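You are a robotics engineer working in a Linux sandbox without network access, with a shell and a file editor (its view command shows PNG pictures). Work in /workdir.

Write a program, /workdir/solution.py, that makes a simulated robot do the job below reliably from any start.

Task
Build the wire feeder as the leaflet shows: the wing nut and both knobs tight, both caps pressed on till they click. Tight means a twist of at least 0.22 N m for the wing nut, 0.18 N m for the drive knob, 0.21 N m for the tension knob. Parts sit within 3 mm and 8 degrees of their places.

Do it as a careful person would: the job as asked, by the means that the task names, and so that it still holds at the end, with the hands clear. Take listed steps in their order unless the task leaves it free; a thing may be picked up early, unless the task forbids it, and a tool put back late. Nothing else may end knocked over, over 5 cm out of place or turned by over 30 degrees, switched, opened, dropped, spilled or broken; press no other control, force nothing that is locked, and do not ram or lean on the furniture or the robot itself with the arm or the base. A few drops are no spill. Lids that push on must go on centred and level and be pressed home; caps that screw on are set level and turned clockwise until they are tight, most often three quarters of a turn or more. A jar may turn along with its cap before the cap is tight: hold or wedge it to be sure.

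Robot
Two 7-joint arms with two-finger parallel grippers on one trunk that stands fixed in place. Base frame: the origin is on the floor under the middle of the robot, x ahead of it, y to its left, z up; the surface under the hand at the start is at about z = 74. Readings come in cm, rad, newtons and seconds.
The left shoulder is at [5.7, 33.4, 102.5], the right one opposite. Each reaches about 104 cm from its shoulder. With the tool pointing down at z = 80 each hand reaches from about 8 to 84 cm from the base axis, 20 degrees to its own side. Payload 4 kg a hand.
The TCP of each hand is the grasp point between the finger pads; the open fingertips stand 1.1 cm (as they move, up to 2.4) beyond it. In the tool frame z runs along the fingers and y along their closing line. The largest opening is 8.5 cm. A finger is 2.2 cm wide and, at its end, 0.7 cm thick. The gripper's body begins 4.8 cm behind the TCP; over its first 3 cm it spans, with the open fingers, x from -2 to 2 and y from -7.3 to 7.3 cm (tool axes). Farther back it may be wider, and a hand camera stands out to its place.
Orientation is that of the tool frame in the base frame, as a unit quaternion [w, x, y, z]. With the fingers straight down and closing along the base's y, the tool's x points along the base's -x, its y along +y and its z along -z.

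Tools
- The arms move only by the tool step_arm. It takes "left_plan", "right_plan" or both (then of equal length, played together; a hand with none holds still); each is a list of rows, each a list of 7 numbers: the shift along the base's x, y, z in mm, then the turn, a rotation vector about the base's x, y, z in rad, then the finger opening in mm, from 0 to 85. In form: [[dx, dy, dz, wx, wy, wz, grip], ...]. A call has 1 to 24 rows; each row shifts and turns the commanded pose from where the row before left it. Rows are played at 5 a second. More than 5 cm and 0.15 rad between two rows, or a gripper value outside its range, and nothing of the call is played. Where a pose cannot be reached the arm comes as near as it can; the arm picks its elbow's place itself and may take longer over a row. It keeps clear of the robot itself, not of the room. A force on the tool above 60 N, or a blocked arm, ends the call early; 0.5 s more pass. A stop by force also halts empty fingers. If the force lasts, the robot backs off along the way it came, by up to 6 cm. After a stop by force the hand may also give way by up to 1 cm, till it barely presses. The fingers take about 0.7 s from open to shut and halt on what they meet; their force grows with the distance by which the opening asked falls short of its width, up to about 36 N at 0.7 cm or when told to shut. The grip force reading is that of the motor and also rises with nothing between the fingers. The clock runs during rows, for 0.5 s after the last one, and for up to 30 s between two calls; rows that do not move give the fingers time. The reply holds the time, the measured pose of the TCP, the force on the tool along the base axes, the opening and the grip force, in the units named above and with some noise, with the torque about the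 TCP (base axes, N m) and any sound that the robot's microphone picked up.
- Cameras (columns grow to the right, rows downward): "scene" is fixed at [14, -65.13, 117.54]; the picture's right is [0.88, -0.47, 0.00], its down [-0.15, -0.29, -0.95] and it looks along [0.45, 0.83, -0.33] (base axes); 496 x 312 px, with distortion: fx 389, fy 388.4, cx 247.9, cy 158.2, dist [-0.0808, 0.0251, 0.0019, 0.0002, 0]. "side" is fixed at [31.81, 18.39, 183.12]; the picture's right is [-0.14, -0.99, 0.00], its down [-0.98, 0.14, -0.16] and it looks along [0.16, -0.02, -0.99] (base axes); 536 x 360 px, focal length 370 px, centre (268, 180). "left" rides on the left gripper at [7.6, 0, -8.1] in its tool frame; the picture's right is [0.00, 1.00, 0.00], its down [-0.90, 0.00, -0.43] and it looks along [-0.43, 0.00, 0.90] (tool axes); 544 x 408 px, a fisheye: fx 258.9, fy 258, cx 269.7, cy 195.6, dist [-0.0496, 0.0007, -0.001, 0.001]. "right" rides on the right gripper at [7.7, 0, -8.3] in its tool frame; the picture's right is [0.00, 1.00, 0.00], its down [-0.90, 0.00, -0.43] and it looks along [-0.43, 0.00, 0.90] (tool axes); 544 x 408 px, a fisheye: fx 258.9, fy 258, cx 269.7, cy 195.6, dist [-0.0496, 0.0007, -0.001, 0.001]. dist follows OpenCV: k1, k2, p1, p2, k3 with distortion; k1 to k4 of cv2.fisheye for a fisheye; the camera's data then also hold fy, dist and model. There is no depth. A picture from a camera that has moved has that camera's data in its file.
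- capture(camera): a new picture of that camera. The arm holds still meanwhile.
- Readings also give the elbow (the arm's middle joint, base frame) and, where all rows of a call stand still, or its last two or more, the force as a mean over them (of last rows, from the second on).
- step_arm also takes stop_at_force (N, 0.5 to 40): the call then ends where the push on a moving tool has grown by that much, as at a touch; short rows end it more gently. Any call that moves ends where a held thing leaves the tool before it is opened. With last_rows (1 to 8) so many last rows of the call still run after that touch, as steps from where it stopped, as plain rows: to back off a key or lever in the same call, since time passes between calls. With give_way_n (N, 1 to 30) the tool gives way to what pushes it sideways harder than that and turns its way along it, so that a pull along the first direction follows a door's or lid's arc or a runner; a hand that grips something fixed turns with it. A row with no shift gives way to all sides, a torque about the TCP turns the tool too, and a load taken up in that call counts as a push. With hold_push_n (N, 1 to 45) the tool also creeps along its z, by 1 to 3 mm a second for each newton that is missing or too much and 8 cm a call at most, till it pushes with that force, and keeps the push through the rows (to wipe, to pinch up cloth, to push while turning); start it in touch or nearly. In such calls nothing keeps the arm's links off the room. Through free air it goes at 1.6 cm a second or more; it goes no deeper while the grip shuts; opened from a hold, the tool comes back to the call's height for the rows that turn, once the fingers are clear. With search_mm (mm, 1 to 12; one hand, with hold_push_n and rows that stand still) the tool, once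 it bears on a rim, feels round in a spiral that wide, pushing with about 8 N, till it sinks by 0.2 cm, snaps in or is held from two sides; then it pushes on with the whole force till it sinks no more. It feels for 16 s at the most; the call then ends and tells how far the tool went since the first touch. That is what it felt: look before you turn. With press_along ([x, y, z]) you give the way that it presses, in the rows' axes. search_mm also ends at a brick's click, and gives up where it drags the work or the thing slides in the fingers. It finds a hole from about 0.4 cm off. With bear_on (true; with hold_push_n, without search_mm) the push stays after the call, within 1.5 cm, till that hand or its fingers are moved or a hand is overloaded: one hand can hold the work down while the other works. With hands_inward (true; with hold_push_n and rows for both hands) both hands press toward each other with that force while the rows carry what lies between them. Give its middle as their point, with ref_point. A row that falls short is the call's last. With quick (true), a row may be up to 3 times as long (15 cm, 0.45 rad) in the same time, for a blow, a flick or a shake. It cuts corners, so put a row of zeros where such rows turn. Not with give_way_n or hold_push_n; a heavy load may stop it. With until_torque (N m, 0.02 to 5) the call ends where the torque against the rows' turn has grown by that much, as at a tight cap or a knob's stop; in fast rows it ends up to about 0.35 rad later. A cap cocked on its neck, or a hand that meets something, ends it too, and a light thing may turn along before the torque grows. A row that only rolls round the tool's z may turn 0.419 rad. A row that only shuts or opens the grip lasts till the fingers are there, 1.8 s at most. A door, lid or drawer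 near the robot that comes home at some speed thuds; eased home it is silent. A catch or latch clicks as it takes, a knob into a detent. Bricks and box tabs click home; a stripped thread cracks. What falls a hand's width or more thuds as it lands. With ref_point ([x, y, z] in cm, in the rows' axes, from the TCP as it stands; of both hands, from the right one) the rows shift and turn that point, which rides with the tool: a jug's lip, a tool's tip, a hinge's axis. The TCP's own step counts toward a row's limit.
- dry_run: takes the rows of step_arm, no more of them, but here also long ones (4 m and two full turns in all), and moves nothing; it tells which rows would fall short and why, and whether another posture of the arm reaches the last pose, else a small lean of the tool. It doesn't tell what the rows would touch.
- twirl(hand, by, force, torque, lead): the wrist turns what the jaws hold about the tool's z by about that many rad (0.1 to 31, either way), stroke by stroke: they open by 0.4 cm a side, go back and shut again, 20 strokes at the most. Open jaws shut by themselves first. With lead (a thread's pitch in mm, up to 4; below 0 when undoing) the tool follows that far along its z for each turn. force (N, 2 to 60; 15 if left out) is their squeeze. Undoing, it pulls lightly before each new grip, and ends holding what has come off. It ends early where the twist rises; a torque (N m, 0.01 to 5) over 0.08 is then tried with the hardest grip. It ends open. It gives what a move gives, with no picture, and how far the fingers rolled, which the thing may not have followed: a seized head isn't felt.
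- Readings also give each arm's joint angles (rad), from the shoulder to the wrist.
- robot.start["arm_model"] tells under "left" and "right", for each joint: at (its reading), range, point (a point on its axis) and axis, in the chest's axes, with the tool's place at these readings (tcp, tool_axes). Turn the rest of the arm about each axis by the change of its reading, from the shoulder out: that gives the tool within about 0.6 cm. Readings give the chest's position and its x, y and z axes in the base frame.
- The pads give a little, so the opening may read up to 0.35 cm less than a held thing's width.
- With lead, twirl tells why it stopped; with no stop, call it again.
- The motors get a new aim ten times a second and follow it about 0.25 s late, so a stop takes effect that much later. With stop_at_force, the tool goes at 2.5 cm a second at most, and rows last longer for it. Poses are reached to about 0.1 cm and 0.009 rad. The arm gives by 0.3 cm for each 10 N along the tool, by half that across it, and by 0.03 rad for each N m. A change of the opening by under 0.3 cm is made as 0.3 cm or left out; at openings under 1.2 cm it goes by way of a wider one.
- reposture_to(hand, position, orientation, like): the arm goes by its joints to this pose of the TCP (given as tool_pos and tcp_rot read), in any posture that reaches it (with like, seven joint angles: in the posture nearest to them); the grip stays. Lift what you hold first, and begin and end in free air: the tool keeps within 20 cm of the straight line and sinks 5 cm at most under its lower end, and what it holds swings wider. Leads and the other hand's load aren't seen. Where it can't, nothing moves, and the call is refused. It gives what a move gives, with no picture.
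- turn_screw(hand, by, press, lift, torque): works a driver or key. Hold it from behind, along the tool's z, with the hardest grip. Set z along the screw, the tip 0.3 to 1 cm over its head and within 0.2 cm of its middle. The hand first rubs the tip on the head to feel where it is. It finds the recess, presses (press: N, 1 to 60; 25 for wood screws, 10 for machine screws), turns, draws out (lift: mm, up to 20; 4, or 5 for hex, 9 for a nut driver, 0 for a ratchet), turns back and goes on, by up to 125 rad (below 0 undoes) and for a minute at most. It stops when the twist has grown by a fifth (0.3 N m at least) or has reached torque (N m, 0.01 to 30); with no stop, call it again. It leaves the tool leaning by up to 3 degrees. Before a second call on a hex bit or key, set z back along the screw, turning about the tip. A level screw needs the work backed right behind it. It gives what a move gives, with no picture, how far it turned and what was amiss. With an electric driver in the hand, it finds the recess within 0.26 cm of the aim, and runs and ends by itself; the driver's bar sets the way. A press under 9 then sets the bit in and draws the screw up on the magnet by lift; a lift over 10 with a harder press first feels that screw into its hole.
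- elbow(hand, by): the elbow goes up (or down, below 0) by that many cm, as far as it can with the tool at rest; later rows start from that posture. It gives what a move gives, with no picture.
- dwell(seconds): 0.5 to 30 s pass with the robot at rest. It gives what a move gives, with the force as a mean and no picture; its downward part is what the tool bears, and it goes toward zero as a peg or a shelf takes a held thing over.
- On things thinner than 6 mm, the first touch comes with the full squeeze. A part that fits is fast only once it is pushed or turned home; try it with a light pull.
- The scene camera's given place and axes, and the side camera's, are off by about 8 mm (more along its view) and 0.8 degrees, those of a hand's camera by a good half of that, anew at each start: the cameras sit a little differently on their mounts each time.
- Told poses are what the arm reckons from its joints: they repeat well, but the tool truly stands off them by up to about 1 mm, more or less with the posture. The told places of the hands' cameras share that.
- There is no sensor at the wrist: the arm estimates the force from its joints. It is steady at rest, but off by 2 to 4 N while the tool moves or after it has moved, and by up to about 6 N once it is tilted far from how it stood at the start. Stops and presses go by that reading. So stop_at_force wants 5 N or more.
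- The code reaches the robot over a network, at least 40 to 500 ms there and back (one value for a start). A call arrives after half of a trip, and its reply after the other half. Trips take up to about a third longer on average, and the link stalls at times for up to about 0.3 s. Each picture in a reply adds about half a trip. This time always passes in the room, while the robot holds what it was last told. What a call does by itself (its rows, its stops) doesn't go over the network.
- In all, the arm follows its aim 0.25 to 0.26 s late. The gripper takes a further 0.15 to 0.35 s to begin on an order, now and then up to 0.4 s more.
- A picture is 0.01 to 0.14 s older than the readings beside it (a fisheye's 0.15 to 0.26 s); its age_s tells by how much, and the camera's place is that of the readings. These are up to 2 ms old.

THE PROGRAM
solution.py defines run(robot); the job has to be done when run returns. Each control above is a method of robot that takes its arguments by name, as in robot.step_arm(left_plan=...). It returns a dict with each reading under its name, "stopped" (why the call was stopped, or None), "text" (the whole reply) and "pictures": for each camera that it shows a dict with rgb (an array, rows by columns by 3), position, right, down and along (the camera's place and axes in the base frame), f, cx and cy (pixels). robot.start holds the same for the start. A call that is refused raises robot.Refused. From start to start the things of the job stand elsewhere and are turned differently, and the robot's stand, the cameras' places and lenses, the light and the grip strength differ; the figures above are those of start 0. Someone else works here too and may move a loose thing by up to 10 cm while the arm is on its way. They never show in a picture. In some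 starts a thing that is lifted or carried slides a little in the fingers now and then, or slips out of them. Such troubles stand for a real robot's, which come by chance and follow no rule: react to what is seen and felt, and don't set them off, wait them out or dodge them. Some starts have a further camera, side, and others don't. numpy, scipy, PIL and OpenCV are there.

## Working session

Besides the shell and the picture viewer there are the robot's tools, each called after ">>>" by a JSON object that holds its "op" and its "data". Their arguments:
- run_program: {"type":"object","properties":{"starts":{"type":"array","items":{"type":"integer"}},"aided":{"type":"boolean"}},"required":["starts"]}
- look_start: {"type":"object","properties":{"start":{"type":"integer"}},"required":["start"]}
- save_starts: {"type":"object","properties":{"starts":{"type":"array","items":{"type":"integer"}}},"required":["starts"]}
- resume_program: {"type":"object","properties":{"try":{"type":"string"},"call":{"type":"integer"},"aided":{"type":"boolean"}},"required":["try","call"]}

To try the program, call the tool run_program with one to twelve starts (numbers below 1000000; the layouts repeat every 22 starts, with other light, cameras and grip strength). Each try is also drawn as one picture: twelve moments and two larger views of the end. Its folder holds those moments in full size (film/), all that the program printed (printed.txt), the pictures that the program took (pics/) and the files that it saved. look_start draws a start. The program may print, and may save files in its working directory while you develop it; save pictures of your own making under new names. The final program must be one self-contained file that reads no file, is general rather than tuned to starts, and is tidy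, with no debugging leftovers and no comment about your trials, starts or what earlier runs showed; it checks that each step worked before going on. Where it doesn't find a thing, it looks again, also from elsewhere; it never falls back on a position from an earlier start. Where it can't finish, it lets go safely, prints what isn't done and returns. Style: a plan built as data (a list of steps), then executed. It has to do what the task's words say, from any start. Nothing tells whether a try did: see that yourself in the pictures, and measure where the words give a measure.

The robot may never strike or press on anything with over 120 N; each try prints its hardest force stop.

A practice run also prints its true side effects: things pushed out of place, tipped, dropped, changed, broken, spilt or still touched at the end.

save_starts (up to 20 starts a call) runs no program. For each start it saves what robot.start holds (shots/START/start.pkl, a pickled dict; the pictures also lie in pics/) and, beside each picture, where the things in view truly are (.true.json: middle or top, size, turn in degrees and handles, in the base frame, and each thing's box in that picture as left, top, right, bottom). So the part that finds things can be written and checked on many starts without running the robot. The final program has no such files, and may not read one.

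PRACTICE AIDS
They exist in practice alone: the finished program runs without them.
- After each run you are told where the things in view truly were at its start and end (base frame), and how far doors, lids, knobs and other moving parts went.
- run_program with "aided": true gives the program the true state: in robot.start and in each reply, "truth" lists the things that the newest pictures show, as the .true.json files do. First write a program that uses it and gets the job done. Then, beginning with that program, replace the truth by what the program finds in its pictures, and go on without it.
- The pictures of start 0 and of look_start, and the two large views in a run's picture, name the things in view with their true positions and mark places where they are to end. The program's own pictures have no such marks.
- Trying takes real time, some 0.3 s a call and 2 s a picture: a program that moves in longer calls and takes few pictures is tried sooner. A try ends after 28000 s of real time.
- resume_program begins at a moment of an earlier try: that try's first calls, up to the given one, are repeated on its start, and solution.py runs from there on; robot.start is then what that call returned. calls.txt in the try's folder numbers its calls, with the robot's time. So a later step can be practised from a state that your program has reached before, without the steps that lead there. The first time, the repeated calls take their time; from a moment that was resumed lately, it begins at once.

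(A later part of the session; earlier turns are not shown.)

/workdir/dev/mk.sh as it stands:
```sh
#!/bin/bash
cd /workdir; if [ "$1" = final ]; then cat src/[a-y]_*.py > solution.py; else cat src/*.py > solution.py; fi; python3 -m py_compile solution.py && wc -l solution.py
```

```bash
cd /workdir; cat src/e_hand.py src/f_plan.py
```

```text
# ---------------------------------------------------------------- the hands
#
# A stance is the TCP's x, y and z, the tool's yaw, and its pitch: the lean of the fingers toward that yaw.

WRIST, REACH = 31.0, 73.0     # from the TCP back to the wrist, and from the shoulder out to the wrist
MID_YAW = 140                 # of the left hand, with its wrist in the middle of its range
TURNING_RANGE = 60.0          # the hand changes its yaw no farther than this from the shoulder
CRUISE = 7.5                  # the least height over the table at which anything travels
MARGIN = 2.5                  # kept from all things on the way


def tool_pose(stance):
    return shift(*stance[:3]) @ turn(z=stance[3]) @ turn(y=180 - stance[4])


def stance_of(pose, near):
    """The stance for this pose of the tool, with the yaw that is nearest to the given one."""
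    yaw = near + wrapped(heading(pose) - near)
    forward = pose[0, 2] * np.cos(np.radians(yaw)) + pose[1, 2] * np.sin(np.radians(yaw))
    return np.array([*pose[:3, 3], yaw, np.degrees(np.arctan2(forward, -pose[2, 2]))])


def raised(stance, height):
    return stance + (0, 0, height, 0, 0)


def between(stances, step, angle):
    """The way through these stances in steps no longer than this, without the first stance."""
    way = []
    for start, end in zip(stances, stances[1:]):
        count = int(max(length((end - start)[:3]) / step, length((end - start)[3:]) / angle)) + 1
        way += list(np.linspace(start, end, count + 1)[1:])
    return way


class Hand:
    """One arm with its gripper and camera."""

    def __init__(self, robot, side):
        self.robot, self.side, self.sign = robot, side, 1 if side == 'left' else -1
        self.shoulder = np.array([6, 33 * self.sign, 102.5])
        self.mount = np.zeros(6)
        self.load = None            # the part in the fingers, and its pose in the tool frame
        self.clicked = False
        self.note(robot.start)
        self.aim = self.pose        # the pose that the arm has been told to take
        self.opening = min(self.width, 8.5)

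    def note(self, reply):
        """Takes in the readings of a reply; gives the reason why the call was stopped, if it was."""
        w, x, y, z = reply[f'{self.side}_tcp_rot']
        self.pose = shift(*reply[f'{self.side}_tool_pos'])
        self.pose[:3, :3] = Rotation.from_quat([x, y, z, w]).as_matrix()
        self.stance = stance_of(self.pose, self.sign * 62 * (2.6 - reply[f'{self.side}_joint angles'][6]))
        self.width = reply[f'{self.side}_width']
        self.clicked |= 'heard: ' in reply['text'] and any(word in reply['text'] for word in ('snap', 'click'))
        return reply['stopped']

    def look(self):
        picture = self.robot.capture(camera=self.side)['pictures'][self.side]
        return View(picture, self.pose, self.width, self.mount)

    def stance_for(self, pose):
        return stance_of(pose, MID_YAW * self.sign)

    def stretch(self, stance):
        """From the shoulder to the wrist."""
        yaw, pitch = np.radians(stance[3:])
        fingers = np.array([np.sin(pitch) * np.cos(yaw), np.sin(pitch) * np.sin(yaw), -np.cos(pitch)])
        return stance[:3] - WRIST * fingers - self.shoulder

    def effort(self, stance, reserve=0.0):
        """How awkward the stance is; infinite if it is out of reach."""
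        stretch = length(self.stretch(raised(stance, 4))) / (REACH - 0.3 - reserve)
        wound = abs(stance[3] * self.sign - MID_YAW) / (145 - 5 * reserve)
        if max(stretch, wound) > 1 or not -60 < stance[4] < 40.1:
            return np.inf
        return 2 * stretch ** 12 + wound ** 4 + abs(stance[4]) / 12

    def reachable(self, stance):
        """The stance, drawn toward the shoulder as far as it is out of reach."""
        out = self.stretch(stance)
        excess = length(out[:2]) - np.sqrt(REACH ** 2 - out[2] ** 2)
        return stance - (*unit(out[:2]) * max(excess, 0), 0, 0, 0)

    def rows(self, way):
        poses = [self.aim, *(tool_pose(self.reachable(stance)) for stance in way)]
        return [[*map(float, 10 * (end - start)[:3, 3]),
                 *map(float, Rotation.from_matrix(end[:3, :3] @ start[:3, :3].T).as_rotvec()), 10.0 * self.opening]
                for start, end in zip(poses, poses[1:])]

    def play(self, rows, **options):
        for first in range(0, len(rows), 24):
            batch = rows[first:first + 24]
            stopped = self.note(self.robot.step_arm(**{f'{self.side}_plan': batch}, **options))
            for row in batch:
                self.aim = nudged(self.aim, np.r_[np.divide(row[:3], 10), np.degrees(row[3:6])], self.aim[:3, 3])
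            if stopped or 'hold_push_n' in options:
                self.aim = self.pose
            if self.load and (self.width < 0.5 or 'left the tool' in (stopped or '')):
                raise Trouble(f'the {self.load[0].name} slipped out of the fingers')
            if stopped:
                return stopped

    def off_aim(self):
        """The shift and the turn from the pose that the arm was told to take to the one that it has."""
        twist = Rotation.from_matrix(self.pose[:3, :3] @ self.aim[:3, :3].T)
        return np.r_[(self.pose - self.aim)[:3, 3], twist.as_rotvec(degrees=True)]

    def move(self, *stances, step=3.5):
        """Goes through these stances in free air."""
        stopped = self.play(self.rows(between([stance_of(self.aim, self.stance[3]), *stances], step, 7.5)))
        for wait in range(4):
            miss = self.off_aim()
            if stopped or (length(miss[:3]) < 0.2 + 0.15 * wait and length(miss[3:]) < 1 + 0.5 * wait):
                break
            stopped = self.play(self.still(3))
        else:
            stopped, self.aim = True, self.pose
        if stopped:
            raise Trouble(f'the {self.side} hand did not get to its place')
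        self.aim = nudged(self.aim, (0.7 if wait else 0.3) * miss, self.aim[:3, 3])

    def still(self, count=1):
        return [[0.0] * 6 + [10.0 * self.opening]] * count

    def settle(self, stance):
        """Goes to the stance as closely as the arm can."""
        for _ in range(3):
            self.move(stance, step=1.5)
            if length((self.stance - stance)[:3]) < 0.1 and abs(self.stance[3] - stance[3]) < 0.4:
                break

    def lower(self, stance, force, step=0.4):
        """Goes to the stance, but no farther than to a touch; gives the height that is left."""
        self.play(self.rows(between([stance_of(self.aim, self.stance[3]), stance], step, 3)), stop_at_force=force)
        return self.stance[2] - stance[2]

    def push(self, force, rows=4, **options):
        down = {'press_along': [0, 0, -1]} if abs(self.stance[4]) > 3 else {}
        self.play(self.still(rows), hold_push_n=force, **down, **options)

    def grip(self, opening):
        self.opening = float(np.clip(opening, 0, 8.5))
        self.play(self.still())

    def roll(self, stance_at, yaw, step, **options):
        """Turns to this yaw through the stances that the function gives; tells whether that was stopped."""
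        start = stance_of(self.aim, self.stance[3])[3]
        yaws = np.linspace(start, yaw, int(abs(yaw - start) / step) + 2)[1:]
        return bool(self.play(self.rows(map(stance_at, yaws)), **options))

    def pulled_in(self, stance):
        out = stance[:2] - self.shoulder[:2]
        return np.array([*self.shoulder[:2] + out * min(1, TURNING_RANGE / length(out)), stance[2], stance[3], 0])

    def route(self, start, goal):
        """The stances to pass, but for their heights."""
        if length((goal - start)[:2]) < 6 and length((goal - start)[3:]) < 25:
            return [start, goal]
        return [start, self.pulled_in(start), self.pulled_in(goal), goal]

    def can_visit(self, *stances):
        """Whether the arm can go to these stances, one after the other."""
        way = [self.stance]
        for goal in stances:
            start = way[-1]
            way += [np.array([*s[:2], max(s[2], TABLE + 16), *s[3:]]) for s in self.route(start, goal)[1:-1]] + [goal]
        text = self.robot.dry_run(**{f'{self.side}_plan': self.rows(between(way, 100, 100))[:24]})['text']
        return 'fall short' not in text

    def travel(self, goal, room):
        """Goes to the goal over all that is in the way."""
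        way = np.array([self.stance, *between(self.route(self.stance, goal), 2, 7)])
        points = hand_points(round(max(self.opening, self.width), 1))
        if self.load:
            points = np.vstack([points, carried(self.load[1], self.load[0].shape.corners)])
        safe = []
        for stance in way:
            placed = carried(tool_pose(stance), points)
            safe.append(stance[2] + max(room.lift(placed, MARGIN), TABLE + CRUISE - placed[:, 2].min()))
        safe = maximum_filter1d(safe, 5)
        arch = np.minimum(np.maximum.accumulate(safe), np.maximum.accumulate(safe[::-1])[::-1])
        way[:, 2] = np.maximum(arch, np.linspace(way[0, 2], goal[2], len(way)))
        if way[0, 2] > self.stance[2] + 0.5:
            self.move(way[0], step=2)
        self.move(*way[1:], step=4)
        if way[-1, 2] > goal[2] + 0.1:
            self.move(goal, step=2)


# ---------------------------------------------------------------- the plan

@dataclass(frozen=True)
class Step:
    """One part to be fitted. Heights are those of its underside over the top plate."""
    part: Part
    at: tuple             # its place on the top plate
    seat: float           # where it ends
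    rim: float            # where it meets the top of its pin
    loose: float = 0.0    # how far over its seat it comes to rest before it is tightened or pressed
    lead: float = 0.0     # of its thread, if it has one
    torque: float = 0.0
    clicks: bool = False
    twists: tuple = ()    # turns to try if it will not go on
    pitches: tuple = (0, 10, -10, 20, -20)     # of the hand that fits it

    @property
    def pose(self):
        return shift(*self.at, self.seat)


SQUARE_HOLE = (5, -5, 10, -10, 15, -15, 20, -20, 26, -26, 32, -32, 38, -38, 44)
PLAN = [
    Step(DISC, SPINDLE, seat=0.0, rim=11.2, pitches=(28, -28)),
    Step(SPOOL, SPINDLE, seat=1.0, rim=11.2),
    Step(WASHER, SPINDLE, seat=6.8, rim=11.2),
    Step(SPRING, SPINDLE, seat=7.8, rim=11.2),
    Step(WING_NUT, SPINDLE, seat=9.77, rim=11.2, loose=0.78, lead=0.125, torque=0.45, pitches=(0,)),
    Step(INLET, INLET_PEG, seat=0.0, rim=0.85, twists=(3, -3)),
    Step(OUTLET, OUTLET_PEG, seat=0.0, rim=0.85, twists=(3, -3)),
    Step(SPACER, SHAFT, seat=0.0, rim=3.3),
    Step(ROLL, SHAFT, seat=1.0, rim=3.3, twists=SQUARE_HOLE),
    Step(DRIVE_KNOB, SHAFT, seat=2.2, rim=3.3, loose=0.65, lead=0.1, torque=0.3, pitches=(0, -10, -20)),
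    Step(ARM, STUD, seat=0.0, rim=2.4, twists=(0.7, -0.7, 1.4, -1.4)),
    Step(ROLLER, ROLLER_PIN, seat=1.0, rim=3.0),
    Step(PIVOT_CAP, PIVOT_PIN, seat=1.0, rim=1.9, loose=0.1, clicks=True),
    Step(ROLLER_CAP, ROLLER_PIN, seat=2.2, rim=3.0, loose=0.1, clicks=True),
    Step(TENSION_KNOB, STUD, seat=1.0, rim=2.4, loose=0.75, lead=0.125, torque=0.3, pitches=(0, -10, -20)),
]

# Stances from which the left hand looks over the table; the right one's are mirrored. A round is
# taken only if the ones before it have not shown all the parts.
SURVEYS = [
    [(47, 36, 98, 10, 0), (47, 12, 98, 0, 0), (63, 12, 98, 10, 0), (63, 36, 98, 10, 0),
     (69, 36, 97, 180, -12), (69, 12, 97, 180, -12)],
    [(66, 44, 96, 90, 0), (66, 20, 96, 90, 0), (44, 44, 96, 90, 0), (44, 20, 96, 90, 0), (50, 0, 96, 90, 0),
     (50, 8, 96, 270, 0), (62, 32, 96, 270, 0), (42, 32, 96, 270, 0)],
]
PARK = (36, 42, 102, 40, 0)


# ---------------------------------------------------------------- choosing grips

OPEN, RELEASE = 1.4, 0.7      # how much wider than a part the fingers open, to take it and to let it go
HOVER = 7.0                   # height over a grip from which the part is looked at
TIGHT, ROOMY = 0.3, 1.0       # the least clearance of the hand, and one that is ample
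PITCHES = (0, 10, -10, 20, -20, 30, -30, 40, -40)
BACK, FORTH = -57, 33         # the pitches between which the hand swings to stand a part up


@dataclass(frozen=True, eq=False)
class Grip:
    """A way to hold a part that rests in some attitude."""
    hold: Hold
    yaw: float
    pitch: float
    aside: float
    attitude: np.ndarray

    @cached_property
    def pose(self):
        """Of the tool, in the part's frame. The pads' lower corners are at the hold's height."""
        corner = np.copysign(1.1, self.pitch)
        lean = shift(x=self.aside - corner * (1 - abs(self.pitch) / 60)) @ turn(y=180 - self.pitch)
        place = shift(*self.hold.at, self.hold.tip) @ turn(z=self.yaw)
        return inverse(self.attitude) @ place @ lean @ shift(-corner, 0, -fingertip(self.hold.width))


@dataclass(eq=False)
class Move:
    """A hand holds a part by a grip and sets it at a target: its seat or a place on the table."""
    hand: Hand
    grip: Grip
    target: np.ndarray
    cost: float
    seats: bool = False
    then: 'Move' = None       # follows at once, with the grip shifted while the part lies between the fingers


def upright(pose):
    return pose[2, 2] > 0.9


def grips_on(holds, pitches, attitude=np.eye(4)):
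    return [Grip(hold, yaw, pitch, aside, attitude)
            for pitch in pitches for hold in holds for yaw in hold.yaws for aside in hold.asides]


def tilt_of(attitude):
    return np.degrees(np.arccos(np.clip(attitude[2, 2], -1, 1)))


def hold_across(part, attitude):
    """The hold across the widest place of a part that is tipped over about y."""
    corners = carried(attitude, part.shape.corners)
    low, high = (corners[abs(corners[:, 1] - y) < 0.02].mean(0) for y in (corners[:, 1].min(), corners[:, 1].max()))
    x, y, z = (low + high) / 2
    return Hold(round(high[1] - low[1], 1), max(0.13, z - 0.8), ALONG_Y, (x, y))


def swing_of(grip):
    """How far the hand can tip the part up."""
    return min(tilt_of(grip.attitude), grip.pitch - BACK if grip.yaw == 0 else FORTH - grip.pitch)


def swung(part, grip, angle):
    """The held part, tipped up by this angle and lowered till it or the fingers are about to touch."""
    attitude = part.resting(turn(y=angle) @ grip.attitude)
    lowest = carried(attitude @ grip.pose, hand_points(grip.hold.width))[:, 2].min()
    return shift(z=max(0, 0.12 - lowest)) @ attitude


class Planner:
    """Finds the moves that bring a step's part toward its seat."""

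    def __init__(self, hands, bench, step, rng, whim):
        self.hands, self.bench, self.step, self.part = hands, bench, step, step.part
        self.room = Room(bench, without=[step.part])
        self.rng, self.whim = rng, whim      # after a failure, chance has a say in the choice
        self.clearances = {}

    def cost(self, hand, pose, width, extra, reserve=0.0):
        """Of going down to this pose of the tool, with the fingers that much wider than the part."""
        stance = hand.stance_for(pose)
        effort = hand.effort(stance, reserve)
        if effort == np.inf:
            return effort
        key = (*pose[:3].round(2).ravel() + 0.0, width, extra)
        if key not in self.clearances:
            points = np.vstack([hand_points(width), hand_points(round(width + extra, 1))])
            self.clearances[key] = self.room.clearance(carried(pose, points), ROOMY)
        return effort + 8 * (ROOMY - self.clearances[key]) if self.clearances[key] >= TIGHT else np.inf

    def picks(self, pose, grips, reserve=0.0):
        """The hands and grips that can take the part at this pose, with their costs; the best come first."""
        picks = [(self.cost(hand, pose @ grip.pose, grip.hold.width, OPEN + reserve / 2, reserve), hand, grip)
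                 for grip in grips for hand in self.hands]
        return sorted((pick for pick in picks if pick[0] < np.inf), key=lambda pick: pick[0])

    def moves(self, picks, targets, seats=False):
        """The moves that can be made of these picks and targets; the best come first."""
        extra = RELEASE if seats else OPEN
        moves = [Move(hand, grip, target, cost + self.cost(hand, target @ grip.pose, grip.hold.width, extra), seats)
                 for cost, hand, grip in picks for target in targets]
        return sorted((move for move in moves if move.cost < np.inf), key=lambda move: move.cost + self.whim * self.rng.random())

    def fittings(self, pose, reserve=0.0):
        """The moves from this pose straight to the seat."""
        seat = self.bench.feeder @ self.step.pose @ shift(z=self.step.loose)
        targets = [seat @ turn(z=yaw) for yaw in range(0, 360, self.part.period or 15)]
        grips = grips_on(self.part.holds[:1], self.step.pitches)
        moves = self.moves(self.picks(pose, grips, reserve), targets, seats=True)
        high = max(0, self.step.rim - self.step.seat - 3)
        return [m for m in moves if m.hand.effort(raised(m.hand.stance_for(m.target @ m.grip.pose), high)) < np.inf]

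    def free_places(self, attitude, near):
        """Poses for the part on bare table, for each spot a list of them; the nearest spots come first."""
        spots = np.mgrid[32:74:2.5, -42:45:2.5].reshape(2, -1).T
        spots = spots[np.argsort(length(spots - near[:2]) + 10 * self.whim * self.rng.random(len(spots)))]
        centred = shift(*-self.part.middle(attitude)[:2], TABLE + 0.01) @ attitude
        points = np.vstack(self.part.shape.skins)[::3]
        for spot in spots:
            if self.room.clearance(np.array([[*spot, TABLE]]), 4) > 3:
                poses = [shift(*spot) @ turn(z=yaw) @ centred for yaw in range(0, 360, 15)]
                yield [pose for pose in poses if self.room.clearance(carried(pose, points), 3) > 2.5]

    def stagings(self, picks, attitude, near, on_the_way=()):
        """Moves to places on the table from which the part can go to its seat, and where the hand also has
        room for the attitudes and grips that it passes on the way."""
        for places in islice(self.free_places(attitude, near), 150 if picks else 0):
            verdicts = {}
            for move in self.moves(picks, places):
                place = move.target @ inverse(attitude)
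                if any(self.cost(move.hand, place @ at @ grip.pose, grip.hold.width, RELEASE) == np.inf for at, grip in on_the_way):
                    continue
                key = id(move.target) if self.part.period in (180, 360) else 0
                if key not in verdicts:
                    verdicts[key] = bool(self.fittings(settled(self.part, move.target), reserve=2))
                if verdicts[key]:
                    yield move
                    break

    def rightings(self, pose):
        """Moves that stand the part up: in one swing where the first grip allows that, else with a second grip."""
        part, lying = self.part, self.part.attitude_near(pose)
        tilt, pitches = tilt_of(lying), (*PITCHES, -50)
        attitudes = [turn(z=yaw) @ lying for yaw in (range(0, 360, 90 if part.period else 30) if tilt > 170 else (0,))]
        picks = self.picks(pose, [grip for a in attitudes for grip in grips_on([hold_across(part, a)], pitches, a)])
        for pick in picks:
            if tilt - swing_of(pick[2]) < 15:
                yield from islice(self.stagings([pick], swung(part, pick[2], swing_of(pick[2])), pose[:3, 3]), 3)
        for cost, hand, grip in picks:
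            if tilt - swing_of(grip) > 90:
                continue
            halfway = swung(part, grip, tilt - 90)
            level = part.resting(halfway)
            second = Grip(hold_across(part, level), grip.yaw, FORTH - 8 if grip.yaw == 0 else BACK + 7, 0, level)
            last = swung(part, second, swing_of(second))
            for move in islice(self.stagings([(cost, hand, second)], last, pose[:3, 3], [(halfway, grip), (level, second)]), 3):
                yield Move(hand, grip, move.target @ inverse(last) @ halfway, cost, then=move)

    def options(self):
        """The moves that may come next; the best come first."""
        pose = self.bench.loose[self.part]
        if upright(pose):
            yield from self.fittings(pose)[:8]
            yield from self.stagings(self.picks(pose, grips_on(self.part.holds, PITCHES))[:24], np.eye(4), pose[:3, 3])
        else:
            yield from self.rightings(pose)
```

```bash
cd /workdir; cat src/g_build.py src/z_debug.py
```

```text
# ---------------------------------------------------------------- building

ATTEMPTS = 6


class Builder:
    def __init__(self, robot):
        self.robot, self.bench = robot, Bench()
        self.hands = [Hand(robot, side) for side in ('left', 'right')]
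        self.rng, self.whim = np.random.default_rng(0), 0.0

    def planner(self, step):
        return Planner(self.hands, self.bench, step, self.rng, self.whim)

    def make_way(self, hand):
        for other in self.hands:
            if other is not hand:
                self.park(other)

    def travel(self, hand, goal):
        self.make_way(hand)
        hand.travel(goal, Room(self.bench))

    def park(self, hand):
        goal = np.multiply(PARK, (1, hand.sign, 1, hand.sign, 1))
        if length((hand.stance - goal)[:3]) > 2:
            hand.travel(goal, Room(self.bench))

    # ---- finding things

    def tour(self, hand, stances):
        views = []
        hand.grip(8.5)
        for stance in stances:
            self.travel(hand, np.multiply(stance, (1, hand.sign, 1, hand.sign, 1), dtype=float))
            views.append(hand.look())
        return views

    def calibrate(self, rounds):
        """Finds the feeder, and with its help how each camera sits."""
        rough = self.bench.find_feeder([view for views in rounds.values() for view in views])
        if rough is None:
            return
        feeders = []
        for hand in reversed(self.hands):
            x, y = hand.pulled_in(np.array([*rough[:3, 3], 0, 0]))[:2]
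            views = rounds[hand] + self.tour(hand, [(x, y * hand.sign, 96, yaw, 0) for yaw in (270, 180, 90, 0)])
            hand.mount, feeder, misfit = calibrate(views, rough)
            if misfit > 1:
                return
            for view in views:
                view.mounted(hand.mount)
            feeders += [(sum(view.edge_strength(*view.edges_of(PINS, pose)[1:3]).sum() for view in views[-4:]), pose)
                        for pose in (feeder, feeder @ turn(z=180))]
        self.bench.feeder = best_of(feeders)[1]

    def survey(self, wanted):
        """Looks over the table, from further places as long as one of the wanted parts has not shown."""
        bench, rounds = self.bench, {hand: [] for hand in self.hands}
        for stances in SURVEYS:
            for hand in self.hands:
                rounds[hand] += self.tour(hand, stances)
            if bench.feeder is None:
                self.calibrate(rounds)
            if bench.feeder is not None:
                views = [view for views in rounds.values() for view in views]
                bench.sight(views)
                bench.map(views)
                if all(part in bench.loose for part in wanted):
                    return
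        if bench.feeder is None:
            raise Trouble('the feeder was not found')

    def locate(self, hand, part):
        """Looks at the loose part from close by; tells whether it lies about as it was thought to."""
        view, known = hand.look(), self.bench.loose[part]
        score, pose = view.match(part, part.middle(known), self.bench.attitudes(part), radius=1.5)
        if score < SURE:
            del self.bench.loose[part]
            raise Trouble(f'the {part.name} is not where it was')
        if abs(pose[2, 2]) > 0.99:
            turns = range(0, 360, part.period or 1)
            pose = min((pose @ turn(z=angle) for angle in turns), key=lambda turned: np.abs(turned - known).sum())
        self.bench.loose[part] = pose
        self.bench.map([view], pose[:3, 3], radius=10)
        return length(carried(pose, part.shape.corners) - carried(known, part.shape.corners)).max() < 0.7

    # ---- moving parts

    def choose(self, step):
        """The best move that the arm can really make."""
        for move in islice(self.planner(step).options(), 20):
            self.make_way(move.hand)
            poses = [self.bench.loose[step.part] @ move.grip.pose, move.target @ move.grip.pose]
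            if move.then:
                poses += [move.target @ move.then.grip.pose, move.then.target @ move.then.grip.pose]
            if move.hand.can_visit(*map(move.hand.stance_for, poses)):
                return move
        raise Trouble(f'no way to take the {step.part.name} was found')

    def fetch(self, step):
        """Takes up the part so that it can be fitted; if need be, it is first set down at a better place."""
        part = step.part
        for _ in range(10):
            move = self.move = self.choose(step)
            hand = move.hand
            hand.opening = move.grip.hold.width + OPEN
            self.travel(hand, raised(hand.stance_for(self.bench.loose[part] @ move.grip.pose), HOVER))
            if self.locate(hand, part) and self.take(step, move):
                if move.seats:
                    return move
                if move.then:
                    self.set_down(hand, move.target)
                    move = self.move = move.then
                    self.shift_grip(hand, move.grip)
                self.put_down(hand, move.target)
        raise Trouble(f'the {part.name} could not be taken up')

    def take(self, step, move):
        """Shuts the fingers on the part under the hand; tells whether they hold it well."""
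        hand, grip, part, pose = move.hand, move.grip, step.part, self.bench.loose[step.part]
        if self.planner(step).cost(hand, pose @ grip.pose, grip.hold.width, OPEN) == np.inf:
            return False
        stance = stance_of(pose @ grip.pose, hand.stance[3])
        hand.move(raised(stance, HOVER - 1))
        if hand.lower(stance, force=9, step=0.5) > 0.25:
            hand.move(raised(hand.stance, 3))
            return False
        hand.settle(stance)
        hand.grip(0)
        held = inverse(hand.pose) @ pose
        good = abs(hand.width - grip.hold.width + 0.05) < 0.4
        if good and move.seats:
            held = self.held_pose(hand, hand.look(), part, held)
            good = held is not None and abs((held @ grip.pose)[0, 3]) < (0.15 if step.lead else 0.3)
        if not good:
            hand.grip(grip.hold.width + OPEN)
            hand.move(raised(hand.stance, 3))
            return False
        hand.load = part, held
        del self.bench.loose[part]
        return True

    @staticmethod
    def held_pose(hand, view, part, expected):
        """The pose in the tool frame at which the view shows the held part; None if it does not."""
        freedoms = SLIDE + SPIN if part is ROLL else SLIDE
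        starts = [hand.pose @ expected, *view.search(part.shape, [hand.pose @ expected], 0.8)]
        fits = [view.fit(part.shape, pose, freedoms) for pose in starts]
        score, pose = best_of((view.likeness(part, pose), pose) for pose in fits)
        if score < 0.7 * SURE:
            return None
        if part.holds[0].yaws is ALONG_Y:
            pose = pose @ turn(z=wrapped(heading(hand.pose) - heading(pose), 180))
        return inverse(hand.pose) @ pose

    def set_down(self, hand, target):
        """Lowers the held part onto the table."""
        part, held = hand.load
        stance = hand.stance_for(target @ inverse(held))
        self.travel(hand, raised(stance, 4))
        if hand.lower(raised(stance, -0.3), force=6, step=0.3) > 1.2:
            raise Trouble(f'the {part.name} met something as it was set down')

    def put_down(self, hand, target):
        part = hand.load[0]
        self.set_down(hand, target)
        self.let_go(hand, OPEN)
        self.bench.loose[part] = settled(part, target)
        hand.move(raised(hand.stance, 3), step=1)

    def shift_grip(self, hand, grip):
        """Swings the hand about the lying part, with the fingers so close to it that it cannot roll away."""
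        part, held = hand.load
        pose = hand.pose @ held
        pose = shift(z=TABLE + grip.attitude[2, 3] - pose[2, 3]) @ pose
        self.let_go(hand, 0.3)
        hand.move(*(stance_of(pose @ replace(grip, pitch=pitch).pose, hand.stance[3])
                    for pitch in np.linspace(hand.stance[4], grip.pitch, 20)))
        hand.grip(0)
        hand.load = part, inverse(hand.pose) @ pose
        if abs(hand.width - grip.hold.width) > 0.4:
            raise Trouble(f'the {part.name} got away between the fingers')

    @staticmethod
    def let_go(hand, extra):
        hand.load = None
        hand.grip(hand.width + extra)

    # ---- fitting parts

    def aim(self, step, move):
        """Brings the held part over its pin; gives the stance at which it will rest."""
        hand, bench = move.hand, self.bench
        part, held = hand.load
        target = inverse(bench.feeder) @ move.target
        above = step.rim + 0.7 - target[2, 3]
        self.travel(hand, raised(hand.stance_for(move.target @ inverse(held)), above))
        view = hand.look()
        again = self.held_pose(hand, view, part, held)
        if again is not None and length((again - held)[:3, 3]) > 0.22:
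            held = inverse(hand.pose) @ view.fit(part.shape, hand.pose @ self.sunk(view, held, again), SLIDE)
            again = held if view.likeness(part, hand.pose @ held) > 0.5 * SURE and abs(held[2, 3] - again[2, 3]) < 0.9 else None
        if again is None:
            raise Trouble(f'the {part.name} has shifted in the fingers')
        held = shift(*(again - held)[:3, 3] / 2) @ held
        hand.load = part, held
        others = [*bench.assembly(bench.feeder), (part.shape, hand.pose @ held)]
        feeder = view.fit(TOP_PLATE, bench.feeder, SLIDE + SPIN, others, reaches=(6, 3, 2, 1.5), stiffness=100)
        stance = stance_of(feeder @ target @ inverse(held), hand.stance[3])
        hand.settle(raised(stance, above - 0.3))
        return stance

    @staticmethod
    def sunk(view, held, seen):
        """Where the part is if it has slid straight down: on the line of sight through the place where it seems to be."""
        sight = (view.tool @ seen)[:3, 3] - view.eye
        old = view.tool @ held
        farther = (old[:2, 3] - view.eye[:2]) @ sight[:2] / (sight[:2] @ sight[:2]) - 1
        return inverse(view.tool) @ shift(*sight * max(farther, 0)) @ view.tool @ seen

    def insert(self, step, hand, stance):
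        """Lowers the part over its pin; where it catches, the hand feels for the hole."""
        part, held = hand.load
        near = min(0.5, (step.rim - step.seat - step.loose) / 2)
        for twist in (0, 0, 0, *step.twists):
            turned_to = stance_of(tool_pose(stance) @ held @ turn(z=twist) @ inverse(held), stance[3])
            if twist:
                hand.move(np.array([*turned_to[:2], hand.stance[2] + 0.15, *turned_to[3:]]))
            for felt in (False, True):
                if felt:
                    hand.push(8, rows=2, search_mm=4)
                here = hand.stance if felt or hand.stance[2] < stance[2] + step.rim - step.seat - step.loose else turned_to
                if hand.lower(np.array([*here[:2], stance[2] - 0.25, *turned_to[3:]]), force=6, step=0.3) < 0.25 + near:
                    return
        raise Trouble(f'the {part.name} would not go on')

    def tighten(self, step, move, axis):
        """Turns the part clockwise, stroke by stroke, till it has twice resisted right from a fresh grip."""
        hand, part, expected = move.hand, step.part, step.loose / step.lead
        turns, resisted = 0.0, 0

        def stance_at(yaw):
            return stance_of(shift(*axis) @ shift(z=-step.lead * min(turns, expected))
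                             @ replace(move.grip, yaw=yaw).pose, yaw)

        yaws = [yaw for yaw in MID_YAW * hand.sign + np.arange(-110, 111, 10) if hand.effort(raised(stance_at(yaw), -1)) < np.inf]
        fast = 8 if move.grip.pitch else 20
        while turns < expected + 3:
            start, near_end = hand.stance[3], turns > expected - 1.7
            hand.grip(0)
            speed = 2.5 if part is WING_NUT and (near_end or resisted) else fast / 2 if near_end else fast
            resists = start > yaws[0] + 5 and hand.roll(stance_at, yaws[0], speed, until_torque=step.torque)
            turns += (start - hand.stance[3]) / 360
            resisted = resisted + 1 if resists and start - hand.stance[3] < 45 else 0
            if resisted and part is not WING_NUT:        # the pads slip on the knob before anything is strained
                hand.roll(stance_at, max(hand.stance[3] - 60, yaws[0]), 5)
            hand.grip(part.holds[0].width + OPEN)
            if resisted == 2 and turns > expected / 2:
                return
            room = yaws[-1] - hand.stance[3]
            back = room // 180 * 180 if part is WING_NUT else room
            hand.roll(stance_at, hand.stance[3] + back + 4, fast)
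            hand.settle(stance_at(hand.stance[3] - 4))
        raise Trouble(f'the {part.name} did not come tight')

    def press(self, step, hand, axis):
        """Presses the cap home with the shut fingertips."""
        top = axis + (0, 0, step.part.shape.corners[:, 2].max())
        on_top = np.array([*top - fingertip(0) * hand.pose[:3, 2], *hand.stance[3:]])
        hand.move(raised(on_top, 1.2), step=1)
        hand.grip(0)
        hand.lower(raised(on_top, -0.4), force=6, step=0.3)
        for force in (15, 22, 30, 38):
            if not hand.clicked:
                hand.push(force)
        hand.move(raised(on_top, 1.2), step=1)
        if not hand.clicked:
            raise Trouble(f'the {step.part.name} did not click')

    def seated(self, hand, step, pose):
        """Whether the picture from over the seat shows the part there."""
        bench, view = self.bench, hand.look()
        feeder = view.fit(TOP_PLATE, bench.feeder, SLIDE + SPIN, bench.assembly(bench.feeder), stiffness=100)
        score, height = max((view.likeness(step.part, shift(z=z) @ feeder @ pose), z) for z in np.arange(-0.2, 1.3, 0.1))
        L('   zscan', round(score, 2), round(height, 1))
        return score > 0.7 * SURE and height < max(0.45, (step.rim - step.seat) / 3)

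    def install(self, step):
        move = self.fetch(step)
        hand = move.hand
        stance = self.aim(step, move)
        hand.clicked = False
        self.insert(step, hand, stance)
        axis = np.array([*(hand.pose @ hand.load[1])[:2, 3], move.target[2, 3]])
        pose = inverse(self.bench.feeder) @ move.target @ shift(z=-step.loose)
        self.bench.fitted[step.part] = pose
        if step.lead:
            hand.load = None
            self.tighten(step, move, axis)
            self.bench.fitted[step.part] = pose = pose @ turn(z=hand.stance[3] - stance[3] + 25)
        else:
            self.let_go(hand, RELEASE)
        if step.clicks:
            self.press(step, hand, axis)
        hand.move(raised(np.array([*hand.stance[:2], stance[2], *hand.stance[3:]]), 5), step=1)
        if not self.seated(hand, step, pose):
            print(f'the {step.part.name} does not show in its seat')

    def recover(self, step):
        """Empties the hands."""
        for hand in self.hands:
            if hand.load:
                self.bench.fallen.add(hand.load[0])
            if hand.load and hand.width > 0.5:
                part, held = hand.load
                hand.move(raised(hand.stance, 0.5))
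                planner, grip = self.planner(step), self.move.grip
                attitude = part.attitude_near(hand.pose @ held)
                moves = (planner.moves([(0, hand, grip)], places) for places in planner.free_places(attitude, hand.stance))
                self.put_down(hand, next(found[0] for found in moves if found).target)
            hand.load = None

    def carry_out(self, step):
        for attempt in range(ATTEMPTS):
            self.whim = 0.7 * attempt
            try:
                if attempt:
                    self.recover(step)
                if step.part in self.bench.fitted:
                    return True
                if step.part not in self.bench.loose:
                    self.survey([step.part])
                if step.part not in self.bench.loose:
                    raise Trouble(f'the {step.part.name} was not found')
                self.install(step)
                return True
            except (Trouble, self.robot.Refused) as trouble:
                print(trouble)
        return False


def run(robot):
    builder = Builder(robot)
    for number, step in enumerate(PLAN):
        if not builder.carry_out(step):
            print('Not done:', ', '.join(step.part.name for step in PLAN[number:]))
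            break
    for hand in builder.hands:
        builder.park(hand)


# ---------------------------------------------------------------- development log
import time as _time, traceback as _tb
np.set_printoptions(precision=2, suppress=True, linewidth=200)
_log = open('log.txt', 'w', buffering=1)
_all = open('all.txt', 'w', buffering=1)
_truth, _state = {}, {'clock': 0, 'n': 0}
def L(*a): print('%6.1f #%d' % (_state['clock'], _state['n']), *a, file=_log)
def _tn(p): return 'small wire spool' if p.name == 'spool' else p.name
def _tr(p):
    t = _truth.get(_tn(p)); return '' if t is None else 'TRUE %s yaw %s tilt %s' % (t['centre'], t['yaw'], t['tilt'])
class _Robot:
    def __init__(s, r): s.r = r; s.start = r.start; s.Refused = r.Refused
    def __getattr__(s, name):
        def call(**kw):
            _state['n'] += 1
            r = getattr(s.r, name)(**kw)
            _state['clock'] = r.get('clock', _state['clock'])
            for t in r.get('truth') or (): _truth[t['name']] = t
            if name == 'capture': _state['pic'], _state['truth'] = r['pictures'][kw['camera']], r.get('truth')
            if name == 'dry_run':
                if 'fall short' in r['text']: L('    dry:', r['text'][:200].replace('\n', ' | '))
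            elif name != 'capture':
                extra = [l[:150] for l in r['text'].split('\n') if not l.startswith(('clock', 'left_', 'right_', 'chest', 'stops so far')) and 'changed by as much' not in l and 'joints allow' not in l]
                side = kw.get('hand') or ('left' if 'left_plan' in kw else 'right')
                opts = {k: v for k, v in kw.items() if 'plan' not in k}
                print('%6.1f #%d' % (_state['clock'], _state['n']), name, opts, [np.sum(v, 0)[:6] if 'plan' in k else '' for k, v in kw.items()][0], len(kw.get(side + '_plan', ())), r[side + '_tool_pos'], 'F', r[side + '_ft_force'], 'T', r[side + '_wrist_torque'], 'w', r[side + '_width'], r[side + '_grip_force'], *extra, file=_all)
                if extra or opts: L('    ', name, opts, r[side + '_tool_pos'], 'F', r[side + '_ft_force'], 'Tz', r[side + '_wrist_torque'][2], 'w', r[side + '_width'], 'STOP' if r['stopped'] else '', *extra)
            return r
        return call
def _wrap(cls, name, after):
    f = getattr(cls, name)
    def g(*a, **k):
        t = _time.process_time()
        try: r = f(*a, **k)
        except Exception as e: L(name, 'RAISED', repr(e)); raise
        after(r, _time.process_time() - t, *a, **k); return r
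    setattr(cls, name, g)
_sc = {}
_wrap(View, 'match', lambda r, t, *a, **k: _sc.update(match=round(r[0], 2)))
_wrap(View, 'likeness', lambda r, t, *a, **k: _sc.update(like=round(r, 2)))
_wrap(View, 'fit', lambda r, t, v, shape, pose, *a, **k: _sc.update({'plate' if shape is TOP_PLATE else 'fit': np.r_[(r - pose)[:3, 3], wrapped(heading(r) - heading(pose))]}))
_wrap(Builder, 'survey', lambda r, t, b, w: L('survey %.1fs' % t, b.bench.feeder[:3, 3], heading(b.bench.feeder), 'missing', [p.name for p in PARTS if p not in b.bench.loose and p not in b.bench.fitted]))
_wrap(Builder, 'choose', lambda r, t, b, s: L(s.part.name.upper(), 'plan %.1fs' % t, r.hand.side, 'final' if r.seats else 'stage', 'cost %.1f' % r.cost, r.hand.stance_for(b.bench.loose[s.part] @ r.grip.pose), r.hand.stance_for(r.target @ r.grip.pose), r.then and r.hand.stance_for(r.then.target @ r.then.grip.pose) if r.then else ''))
_wrap(Builder, 'locate', lambda r, t, b, h, p: L('  locate', r, _sc['match'], p.middle(b.bench.loose[p]), '%.0f' % tilt_of(b.bench.loose[p]), '%.0f' % heading(b.bench.loose[p]), _tr(p)))
_wrap(Builder, 'take', lambda r, t, b, s, m: L('  take', r, 'w', m.hand.width))
_wrap(Builder, 'held_pose', lambda r, t, h, v, p, e: L('  held', _sc['like'], None if r is None else ((r - e)[:3, 3], p.middle(h.pose @ r), round(heading(h.pose @ r), 1)), _tr(p)))
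Builder.held_pose = staticmethod(Builder.held_pose)
_wrap(Builder, 'aim', lambda r, t, b, s, m: L('  aim plate', _sc['plate'], r, 'at', m.hand.stance - r, 'part', s.part.middle(m.hand.pose @ m.hand.load[1])))
_wrap(Builder, 'insert', lambda r, t, b, s, h, st: L('  inserted', h.stance - st))
_wrap(Builder, 'seated', lambda r, t, b, h, s, p: L('  seated', r, _tr(s.part)))
_wrap(Builder, 'survey', lambda r, t, b, w: [L('   found', p.name, p in b.bench.loose and (p.middle(b.bench.loose[p]), round(tilt_of(b.bench.loose[p]))), _tr(p)) for p in w if p is not DISC])
_move = Hand.move
def _m(h, *s, **k):
    try: _move(h, *s, **k)
    except Trouble: L('  MOVE FAILED', s[-1], 'at', h.stance); raise
Hand.move = _m
import pickle as _pk, sys as _sys
_views = []
_look = Hand.look
def _lk(h):
    v = _look(h); f = _sys._getframe(1); loc = f.f_locals; b = loc['self'].bench
    part = loc.get('part') or getattr(loc.get('step'), 'part', None)
    _views.append(dict(tag=f.f_code.co_name, n=_state['n'], side=h.side, png=cv2.imencode('.png', v.rgb)[1], cam={k: x for k, x in _state['pic'].items() if k != 'rgb'}, tool=h.pose, width=h.width, mount=h.mount, part=part and part.name,
                       held=h.load and h.load[1], known=b.loose.get(part), feeder=b.feeder, fitted={p.name: x for p, x in b.fitted.items()}, truth=_state['truth'], pose=loc.get('pose')))
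    return v
Hand.look = _lk
_roll = Hand.roll
def _rl(h, f, a, *r, **k):
    y = h.stance[3]; s = _roll(h, f, a, *r, **k)
    if a < y and _truth:
        t = [t for t in h.robot.capture(camera=h.side)['truth'] if t['name'] == _sys._getframe(1).f_locals['part'].name]
        L('   roll %.0f to %.0f' % (y, h.stance[3]), s, h.width, 'turns %.1f' % _sys._getframe(1).f_locals['turns'], t and (t[0]['centre'], t[0]['yaw']))
    return s
Hand.roll = _rl
_run = run
def run(robot):
    try: _run(_Robot(robot))
    except Exception: L(_tb.format_exc()); raise
    finally: _pk.dump(_views, open('views.pkl', 'wb'))
    L('END cpu %.0f' % _time.process_time())
```

```bash
cd /workdir; dev/mk.sh
```

```text
1612 solution.py
```

>>> {"op": "run_program", "data": {"starts": [0,16,3], "aided": true}}

```text
start 0: the program crashed; ended at 991 s after 568 calls; force stops 0; side effects: feed tension is still touched; picture: runs/023_start0/film.png
truly, at the start (base frame, cm): brake disc middle [40.3, 30.3, 74.5], turned -179.0 degrees; small wire spool middle [56.2, 44.1, 76.9], turned -16.0 degrees; spool washer middle [69.3, 25.9, 74.5], turned -46.0 degrees; brake spring middle [46.9, 13.7, 75.0], turned 3.0 degrees; inlet guide middle [67.0, -16.9, 75.3], turned -168.0 degrees; outlet guide middle [48.8, -5.3, 75.3], turned -91.0 degrees; shaft spacer middle [44.7, 5.2, 74.5], turned 1.0 degrees; drive roll middle [52.6, -12.9, 74.6], turned 166.0 degrees; pressure arm middle [75.1, 13.4, 75.5], turned 118.0 degrees; pressure roller middle [63.0, -10.1, 74.6], turned 114.0 degrees; wing nut middle [66.9, 37.9, 74.8], turned 132.0 degrees; drive knob middle [69.9, -10.5, 75.4], turned 75.0 degrees; roller cap middle [71.2, 1.2, 74.7], turned -7.0 degrees; pivot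 cap middle [34.8, -2.1, 74.8], turned -73.0 degrees; tension knob middle [78.2, -13.6, 75.5], turned 135.0 degrees; feeder base middle [57.0, 14.0, 82.0], turned -90.0 degrees
truly, at the end (base frame, cm): brake disc middle [56.9, 21.4, 79.3], turned 164.0 degrees; small wire spool middle [56.9, 21.4, 82.7], turned -32.0 degrees; spool washer middle [56.9, 21.3, 86.1], turned -61.0 degrees; brake spring middle [56.9, 21.4, 87.6], turned -29.0 degrees; inlet guide middle [56.8, 11.8, 80.1], turned -91.0 degrees; outlet guide middle [56.6, 1.8, 80.1], turned -92.0 degrees; shaft spacer middle [55.1, 6.9, 79.3], turned -32.0 degrees; drive roll middle [55.1, 6.9, 80.4], turned 174.0 degrees; pressure arm middle [59.8, 6.7, 80.3], turned -91.0 degrees; pressure roller middle [58.2, 6.9, 80.4], turned 35.0 degrees; wing nut middle [35.7, 41.9, 75.0], turned 82.0 degrees; drive knob middle [55.1, 6.9, 82.4], turned 5.0 degrees; roller cap middle [58.2, 6.9, 81.8], turned 7.0 degrees; pivot cap middle [61.6, 11.0, 80.6], turned -59.0 degrees; tension knob middle [35.9, -42.2, 98.9], turned -145.0 degrees; magnet middle [47.5, 57.0, 75.7], turned -90.0 degrees
row 1 steps farther than a row can; nothing moved
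the right hand did not get to its place
the left hand did not get to its place
the roller cap does not show in its seat
the tension knob is not where it was
the tension knob slipped out of the fingers
row 1 steps farther than a row can; nothing moved
Traceback (most recent call last):
  File "solution.py", line 1609, in run
    try: _run(_Robot(robot))
         ~~~~^^^^^^^^^^^^^^^
  File "solution.py", line 1530, in run
    builder.park(hand)
    ~~~~~~~~~~~~^^^^^^
  File "solution.py", line 1207, in park
    hand.travel(goal, Room(self.bench))
    ~~~~~~~~~~~^^^^^^^^^^^^^^^^^^^^^^^^
  File "solution.py", line 955, in travel
    self.move(*way[1:], step=4)
    ~~~~~~~~~^^^^^^^^^^^^^^^^^^
  File "solution.py", line 1586, in _m
    try: _move(h, *s, **k)
         ~~~~~^^^^^^^^^^^^
  File "solution.py", line 889, in move
    raise Trouble(f'the {self.side} hand did not get to its place')
<run_path>.Trouble: the right hand did not get to its place

start 16: the program ran to its end; ended at 734 s after 340 calls; force stops 0; side effects: none; picture: runs/023_start16/film.png
truly, at the start (base frame, cm): brake disc middle [77.7, 29.2, 74.5], turned -24.0 degrees; small wire spool middle [52.8, 31.9, 76.9], turned 1.0 degrees; spool washer middle [86.4, 35.0, 74.5], turned -99.0 degrees; brake spring middle [67.0, 36.2, 75.0], turned -153.0 degrees; inlet guide middle [85.1, 3.0, 75.3], turned 12.0 degrees; outlet guide middle [43.4, -14.9, 75.3], turned 138.0 degrees; shaft spacer middle [74.8, -22.3, 74.5], turned 46.0 degrees; drive roll middle [44.4, -20.8, 74.6], turned -165.0 degrees; pressure arm middle [52.0, -1.2, 75.5], turned -72.0 degrees; pressure roller middle [61.0, -11.0, 74.6], turned 158.0 degrees; wing nut middle [87.2, 18.5, 74.8], turned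 54.0 degrees; drive knob middle [52.8, 22.3, 75.4], turned 113.0 degrees; roller cap middle [48.7, 7.3, 74.7], turned -93.0 degrees; pivot cap middle [67.3, -11.6, 74.8], turned -133.0 degrees; tension knob middle [79.2, 12.9, 75.5], turned -107.0 degrees; magnet middle [57.5, 52.0, 75.7], turned -90.0 degrees
truly, at the end (base frame, cm): brake disc middle [67.0, 16.5, 79.3], turned -10.0 degrees; small wire spool middle [67.0, 16.5, 82.7], turned -15.0 degrees; spool washer middle [66.9, 16.4, 86.1], turned -117.0 degrees; brake spring middle [67.0, 16.5, 87.6], turned -138.0 degrees; inlet guide middle [67.0, 6.9, 80.1], turned -90.0 degrees; outlet guide middle [34.3, -22.5, 74.8], turned 123.0 degrees; shaft spacer middle [74.8, -22.3, 74.5], turned 46.0 degrees; drive roll middle [44.4, -20.8, 74.6], turned -165.0 degrees; pressure arm middle [52.0, -1.2, 75.5], turned -72.0 degrees; pressure roller middle [61.0, -11.0, 74.6], turned 158.0 degrees; wing nut middle [67.0, 16.5, 90.4], turned -8.0 degrees; drive knob middle [52.8, 22.3, 75.4], turned 113.0 degrees; roller cap middle [48.7, 7.3, 74.7], turned -93.0 degrees; pivot cap middle [67.3, -11.6, 74.8], turned -133.0 degrees; tension knob middle [79.2, 12.9, 75.5], turned -107.0 degrees; magnet middle [57.5, 52.0, 75.7], turned -90.0 degrees
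the wing nut got away between the fingers
the wing nut is not where it was
row 1 steps farther than a row can; nothing moved
the outlet guide is not where it was
the outlet guide slipped out of the fingers
no way to take the outlet guide was found
no way to take the outlet guide was found
no way to take the outlet guide was found
no way to take the outlet guide was found
Not done: outlet guide, shaft spacer, drive roll, drive knob, pressure arm, pressure roller, pivot cap, roller cap, tension knob

start 3: the program crashed; ended at 1093 s after 546 calls; force stops 0; side effects: none; picture: runs/023_start3/film.png
truly, at the start (base frame, cm): brake disc middle [57.1, 22.5, 74.5], turned 131.0 degrees; small wire spool middle [41.3, 10.0, 76.9], turned -36.0 degrees; spool washer middle [62.3, 15.1, 74.5], turned -116.0 degrees; brake spring middle [75.4, 14.5, 75.0], turned 55.0 degrees; inlet guide middle [46.5, -31.2, 75.3], turned 141.0 degrees; outlet guide middle [35.9, -15.5, 75.3], turned 67.0 degrees; shaft spacer middle [42.0, -8.2, 74.5], turned -165.0 degrees; drive roll middle [42.6, -21.9, 74.6], turned -99.0 degrees; pressure arm middle [87.6, -35.3, 75.5], turned 51.0 degrees; pressure roller middle [53.6, -25.7, 74.6], turned 145.0 degrees; wing nut middle [62.3, -29.0, 74.8], turned -31.0 degrees; drive knob middle [73.8, -4.2, 75.4], turned -85.0 degrees; roller cap middle [70.4, 0.0, 74.7], turned 169.0 degrees; pivot cap middle [68.1, -23.5, 74.8], turned 88.0 degrees; tension knob middle [76.0, -17.4, 75.5], turned -21.0 degrees; feeder base middle [57.0, -6.0, 82.0], turned -90.0 degrees
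truly, at the end (base frame, cm): brake disc middle [56.9, 1.5, 79.3], turned 104.0 degrees; small wire spool middle [56.9, 1.4, 82.7], turned -50.0 degrees; spool washer middle [56.9, 1.3, 86.1], turned -117.0 degrees; brake spring middle [56.9, 1.2, 87.6], turned 81.0 degrees; inlet guide middle [56.8, -8.2, 80.1], turned -91.0 degrees; outlet guide middle [56.7, -18.2, 80.1], turned -91.0 degrees; shaft spacer middle [55.2, -13.1, 79.3], turned -99.0 degrees; drive roll middle [55.2, -13.1, 80.4], turned -95.0 degrees; pressure arm middle [59.9, -13.2, 80.3], turned -91.0 degrees; pressure roller middle [58.3, -13.0, 80.4], turned 85.0 degrees; wing nut middle [56.9, 1.4, 90.4], turned -1.0 degrees; drive knob middle [55.2, -13.1, 82.4], turned -141.0 degrees; roller cap middle [58.3, -13.1, 81.9], turned 153.0 degrees; pivot cap middle [61.6, -8.9, 80.6], turned 72.0 degrees; tension knob middle [61.5, -17.6, 82.0], turned -30.0 degrees; feeder base middle [56.8, -6.1, 82.0], turned -91.0 degrees
row 1 steps farther than a row can; nothing moved
the shaft spacer is not where it was
row 1 steps farther than a row can; nothing moved
Traceback (most recent call last):
  File "solution.py", line 1609, in run
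    try: _run(_Robot(robot))
         ~~~~^^^^^^^^^^^^^^^
  File "solution.py", line 1530, in run
    builder.park(hand)
    ~~~~~~~~~~~~^^^^^^
  File "solution.py", line 1207, in park
    hand.travel(goal, Room(self.bench))
    ~~~~~~~~~~~^^^^^^^^^^^^^^^^^^^^^^^^
  File "solution.py", line 954, in travel
    self.move(way[0], step=2)
    ~~~~~~~~~^^^^^^^^^^^^^^^^
  File "solution.py", line 1586, in _m
    try: _move(h, *s, **k)
         ~~~~~^^^^^^^^^^^^
  File "solution.py", line 889, in move
    raise Trouble(f'the {self.side} hand did not get to its place')
<run_path>.Trouble: the right hand did not get to its place
```

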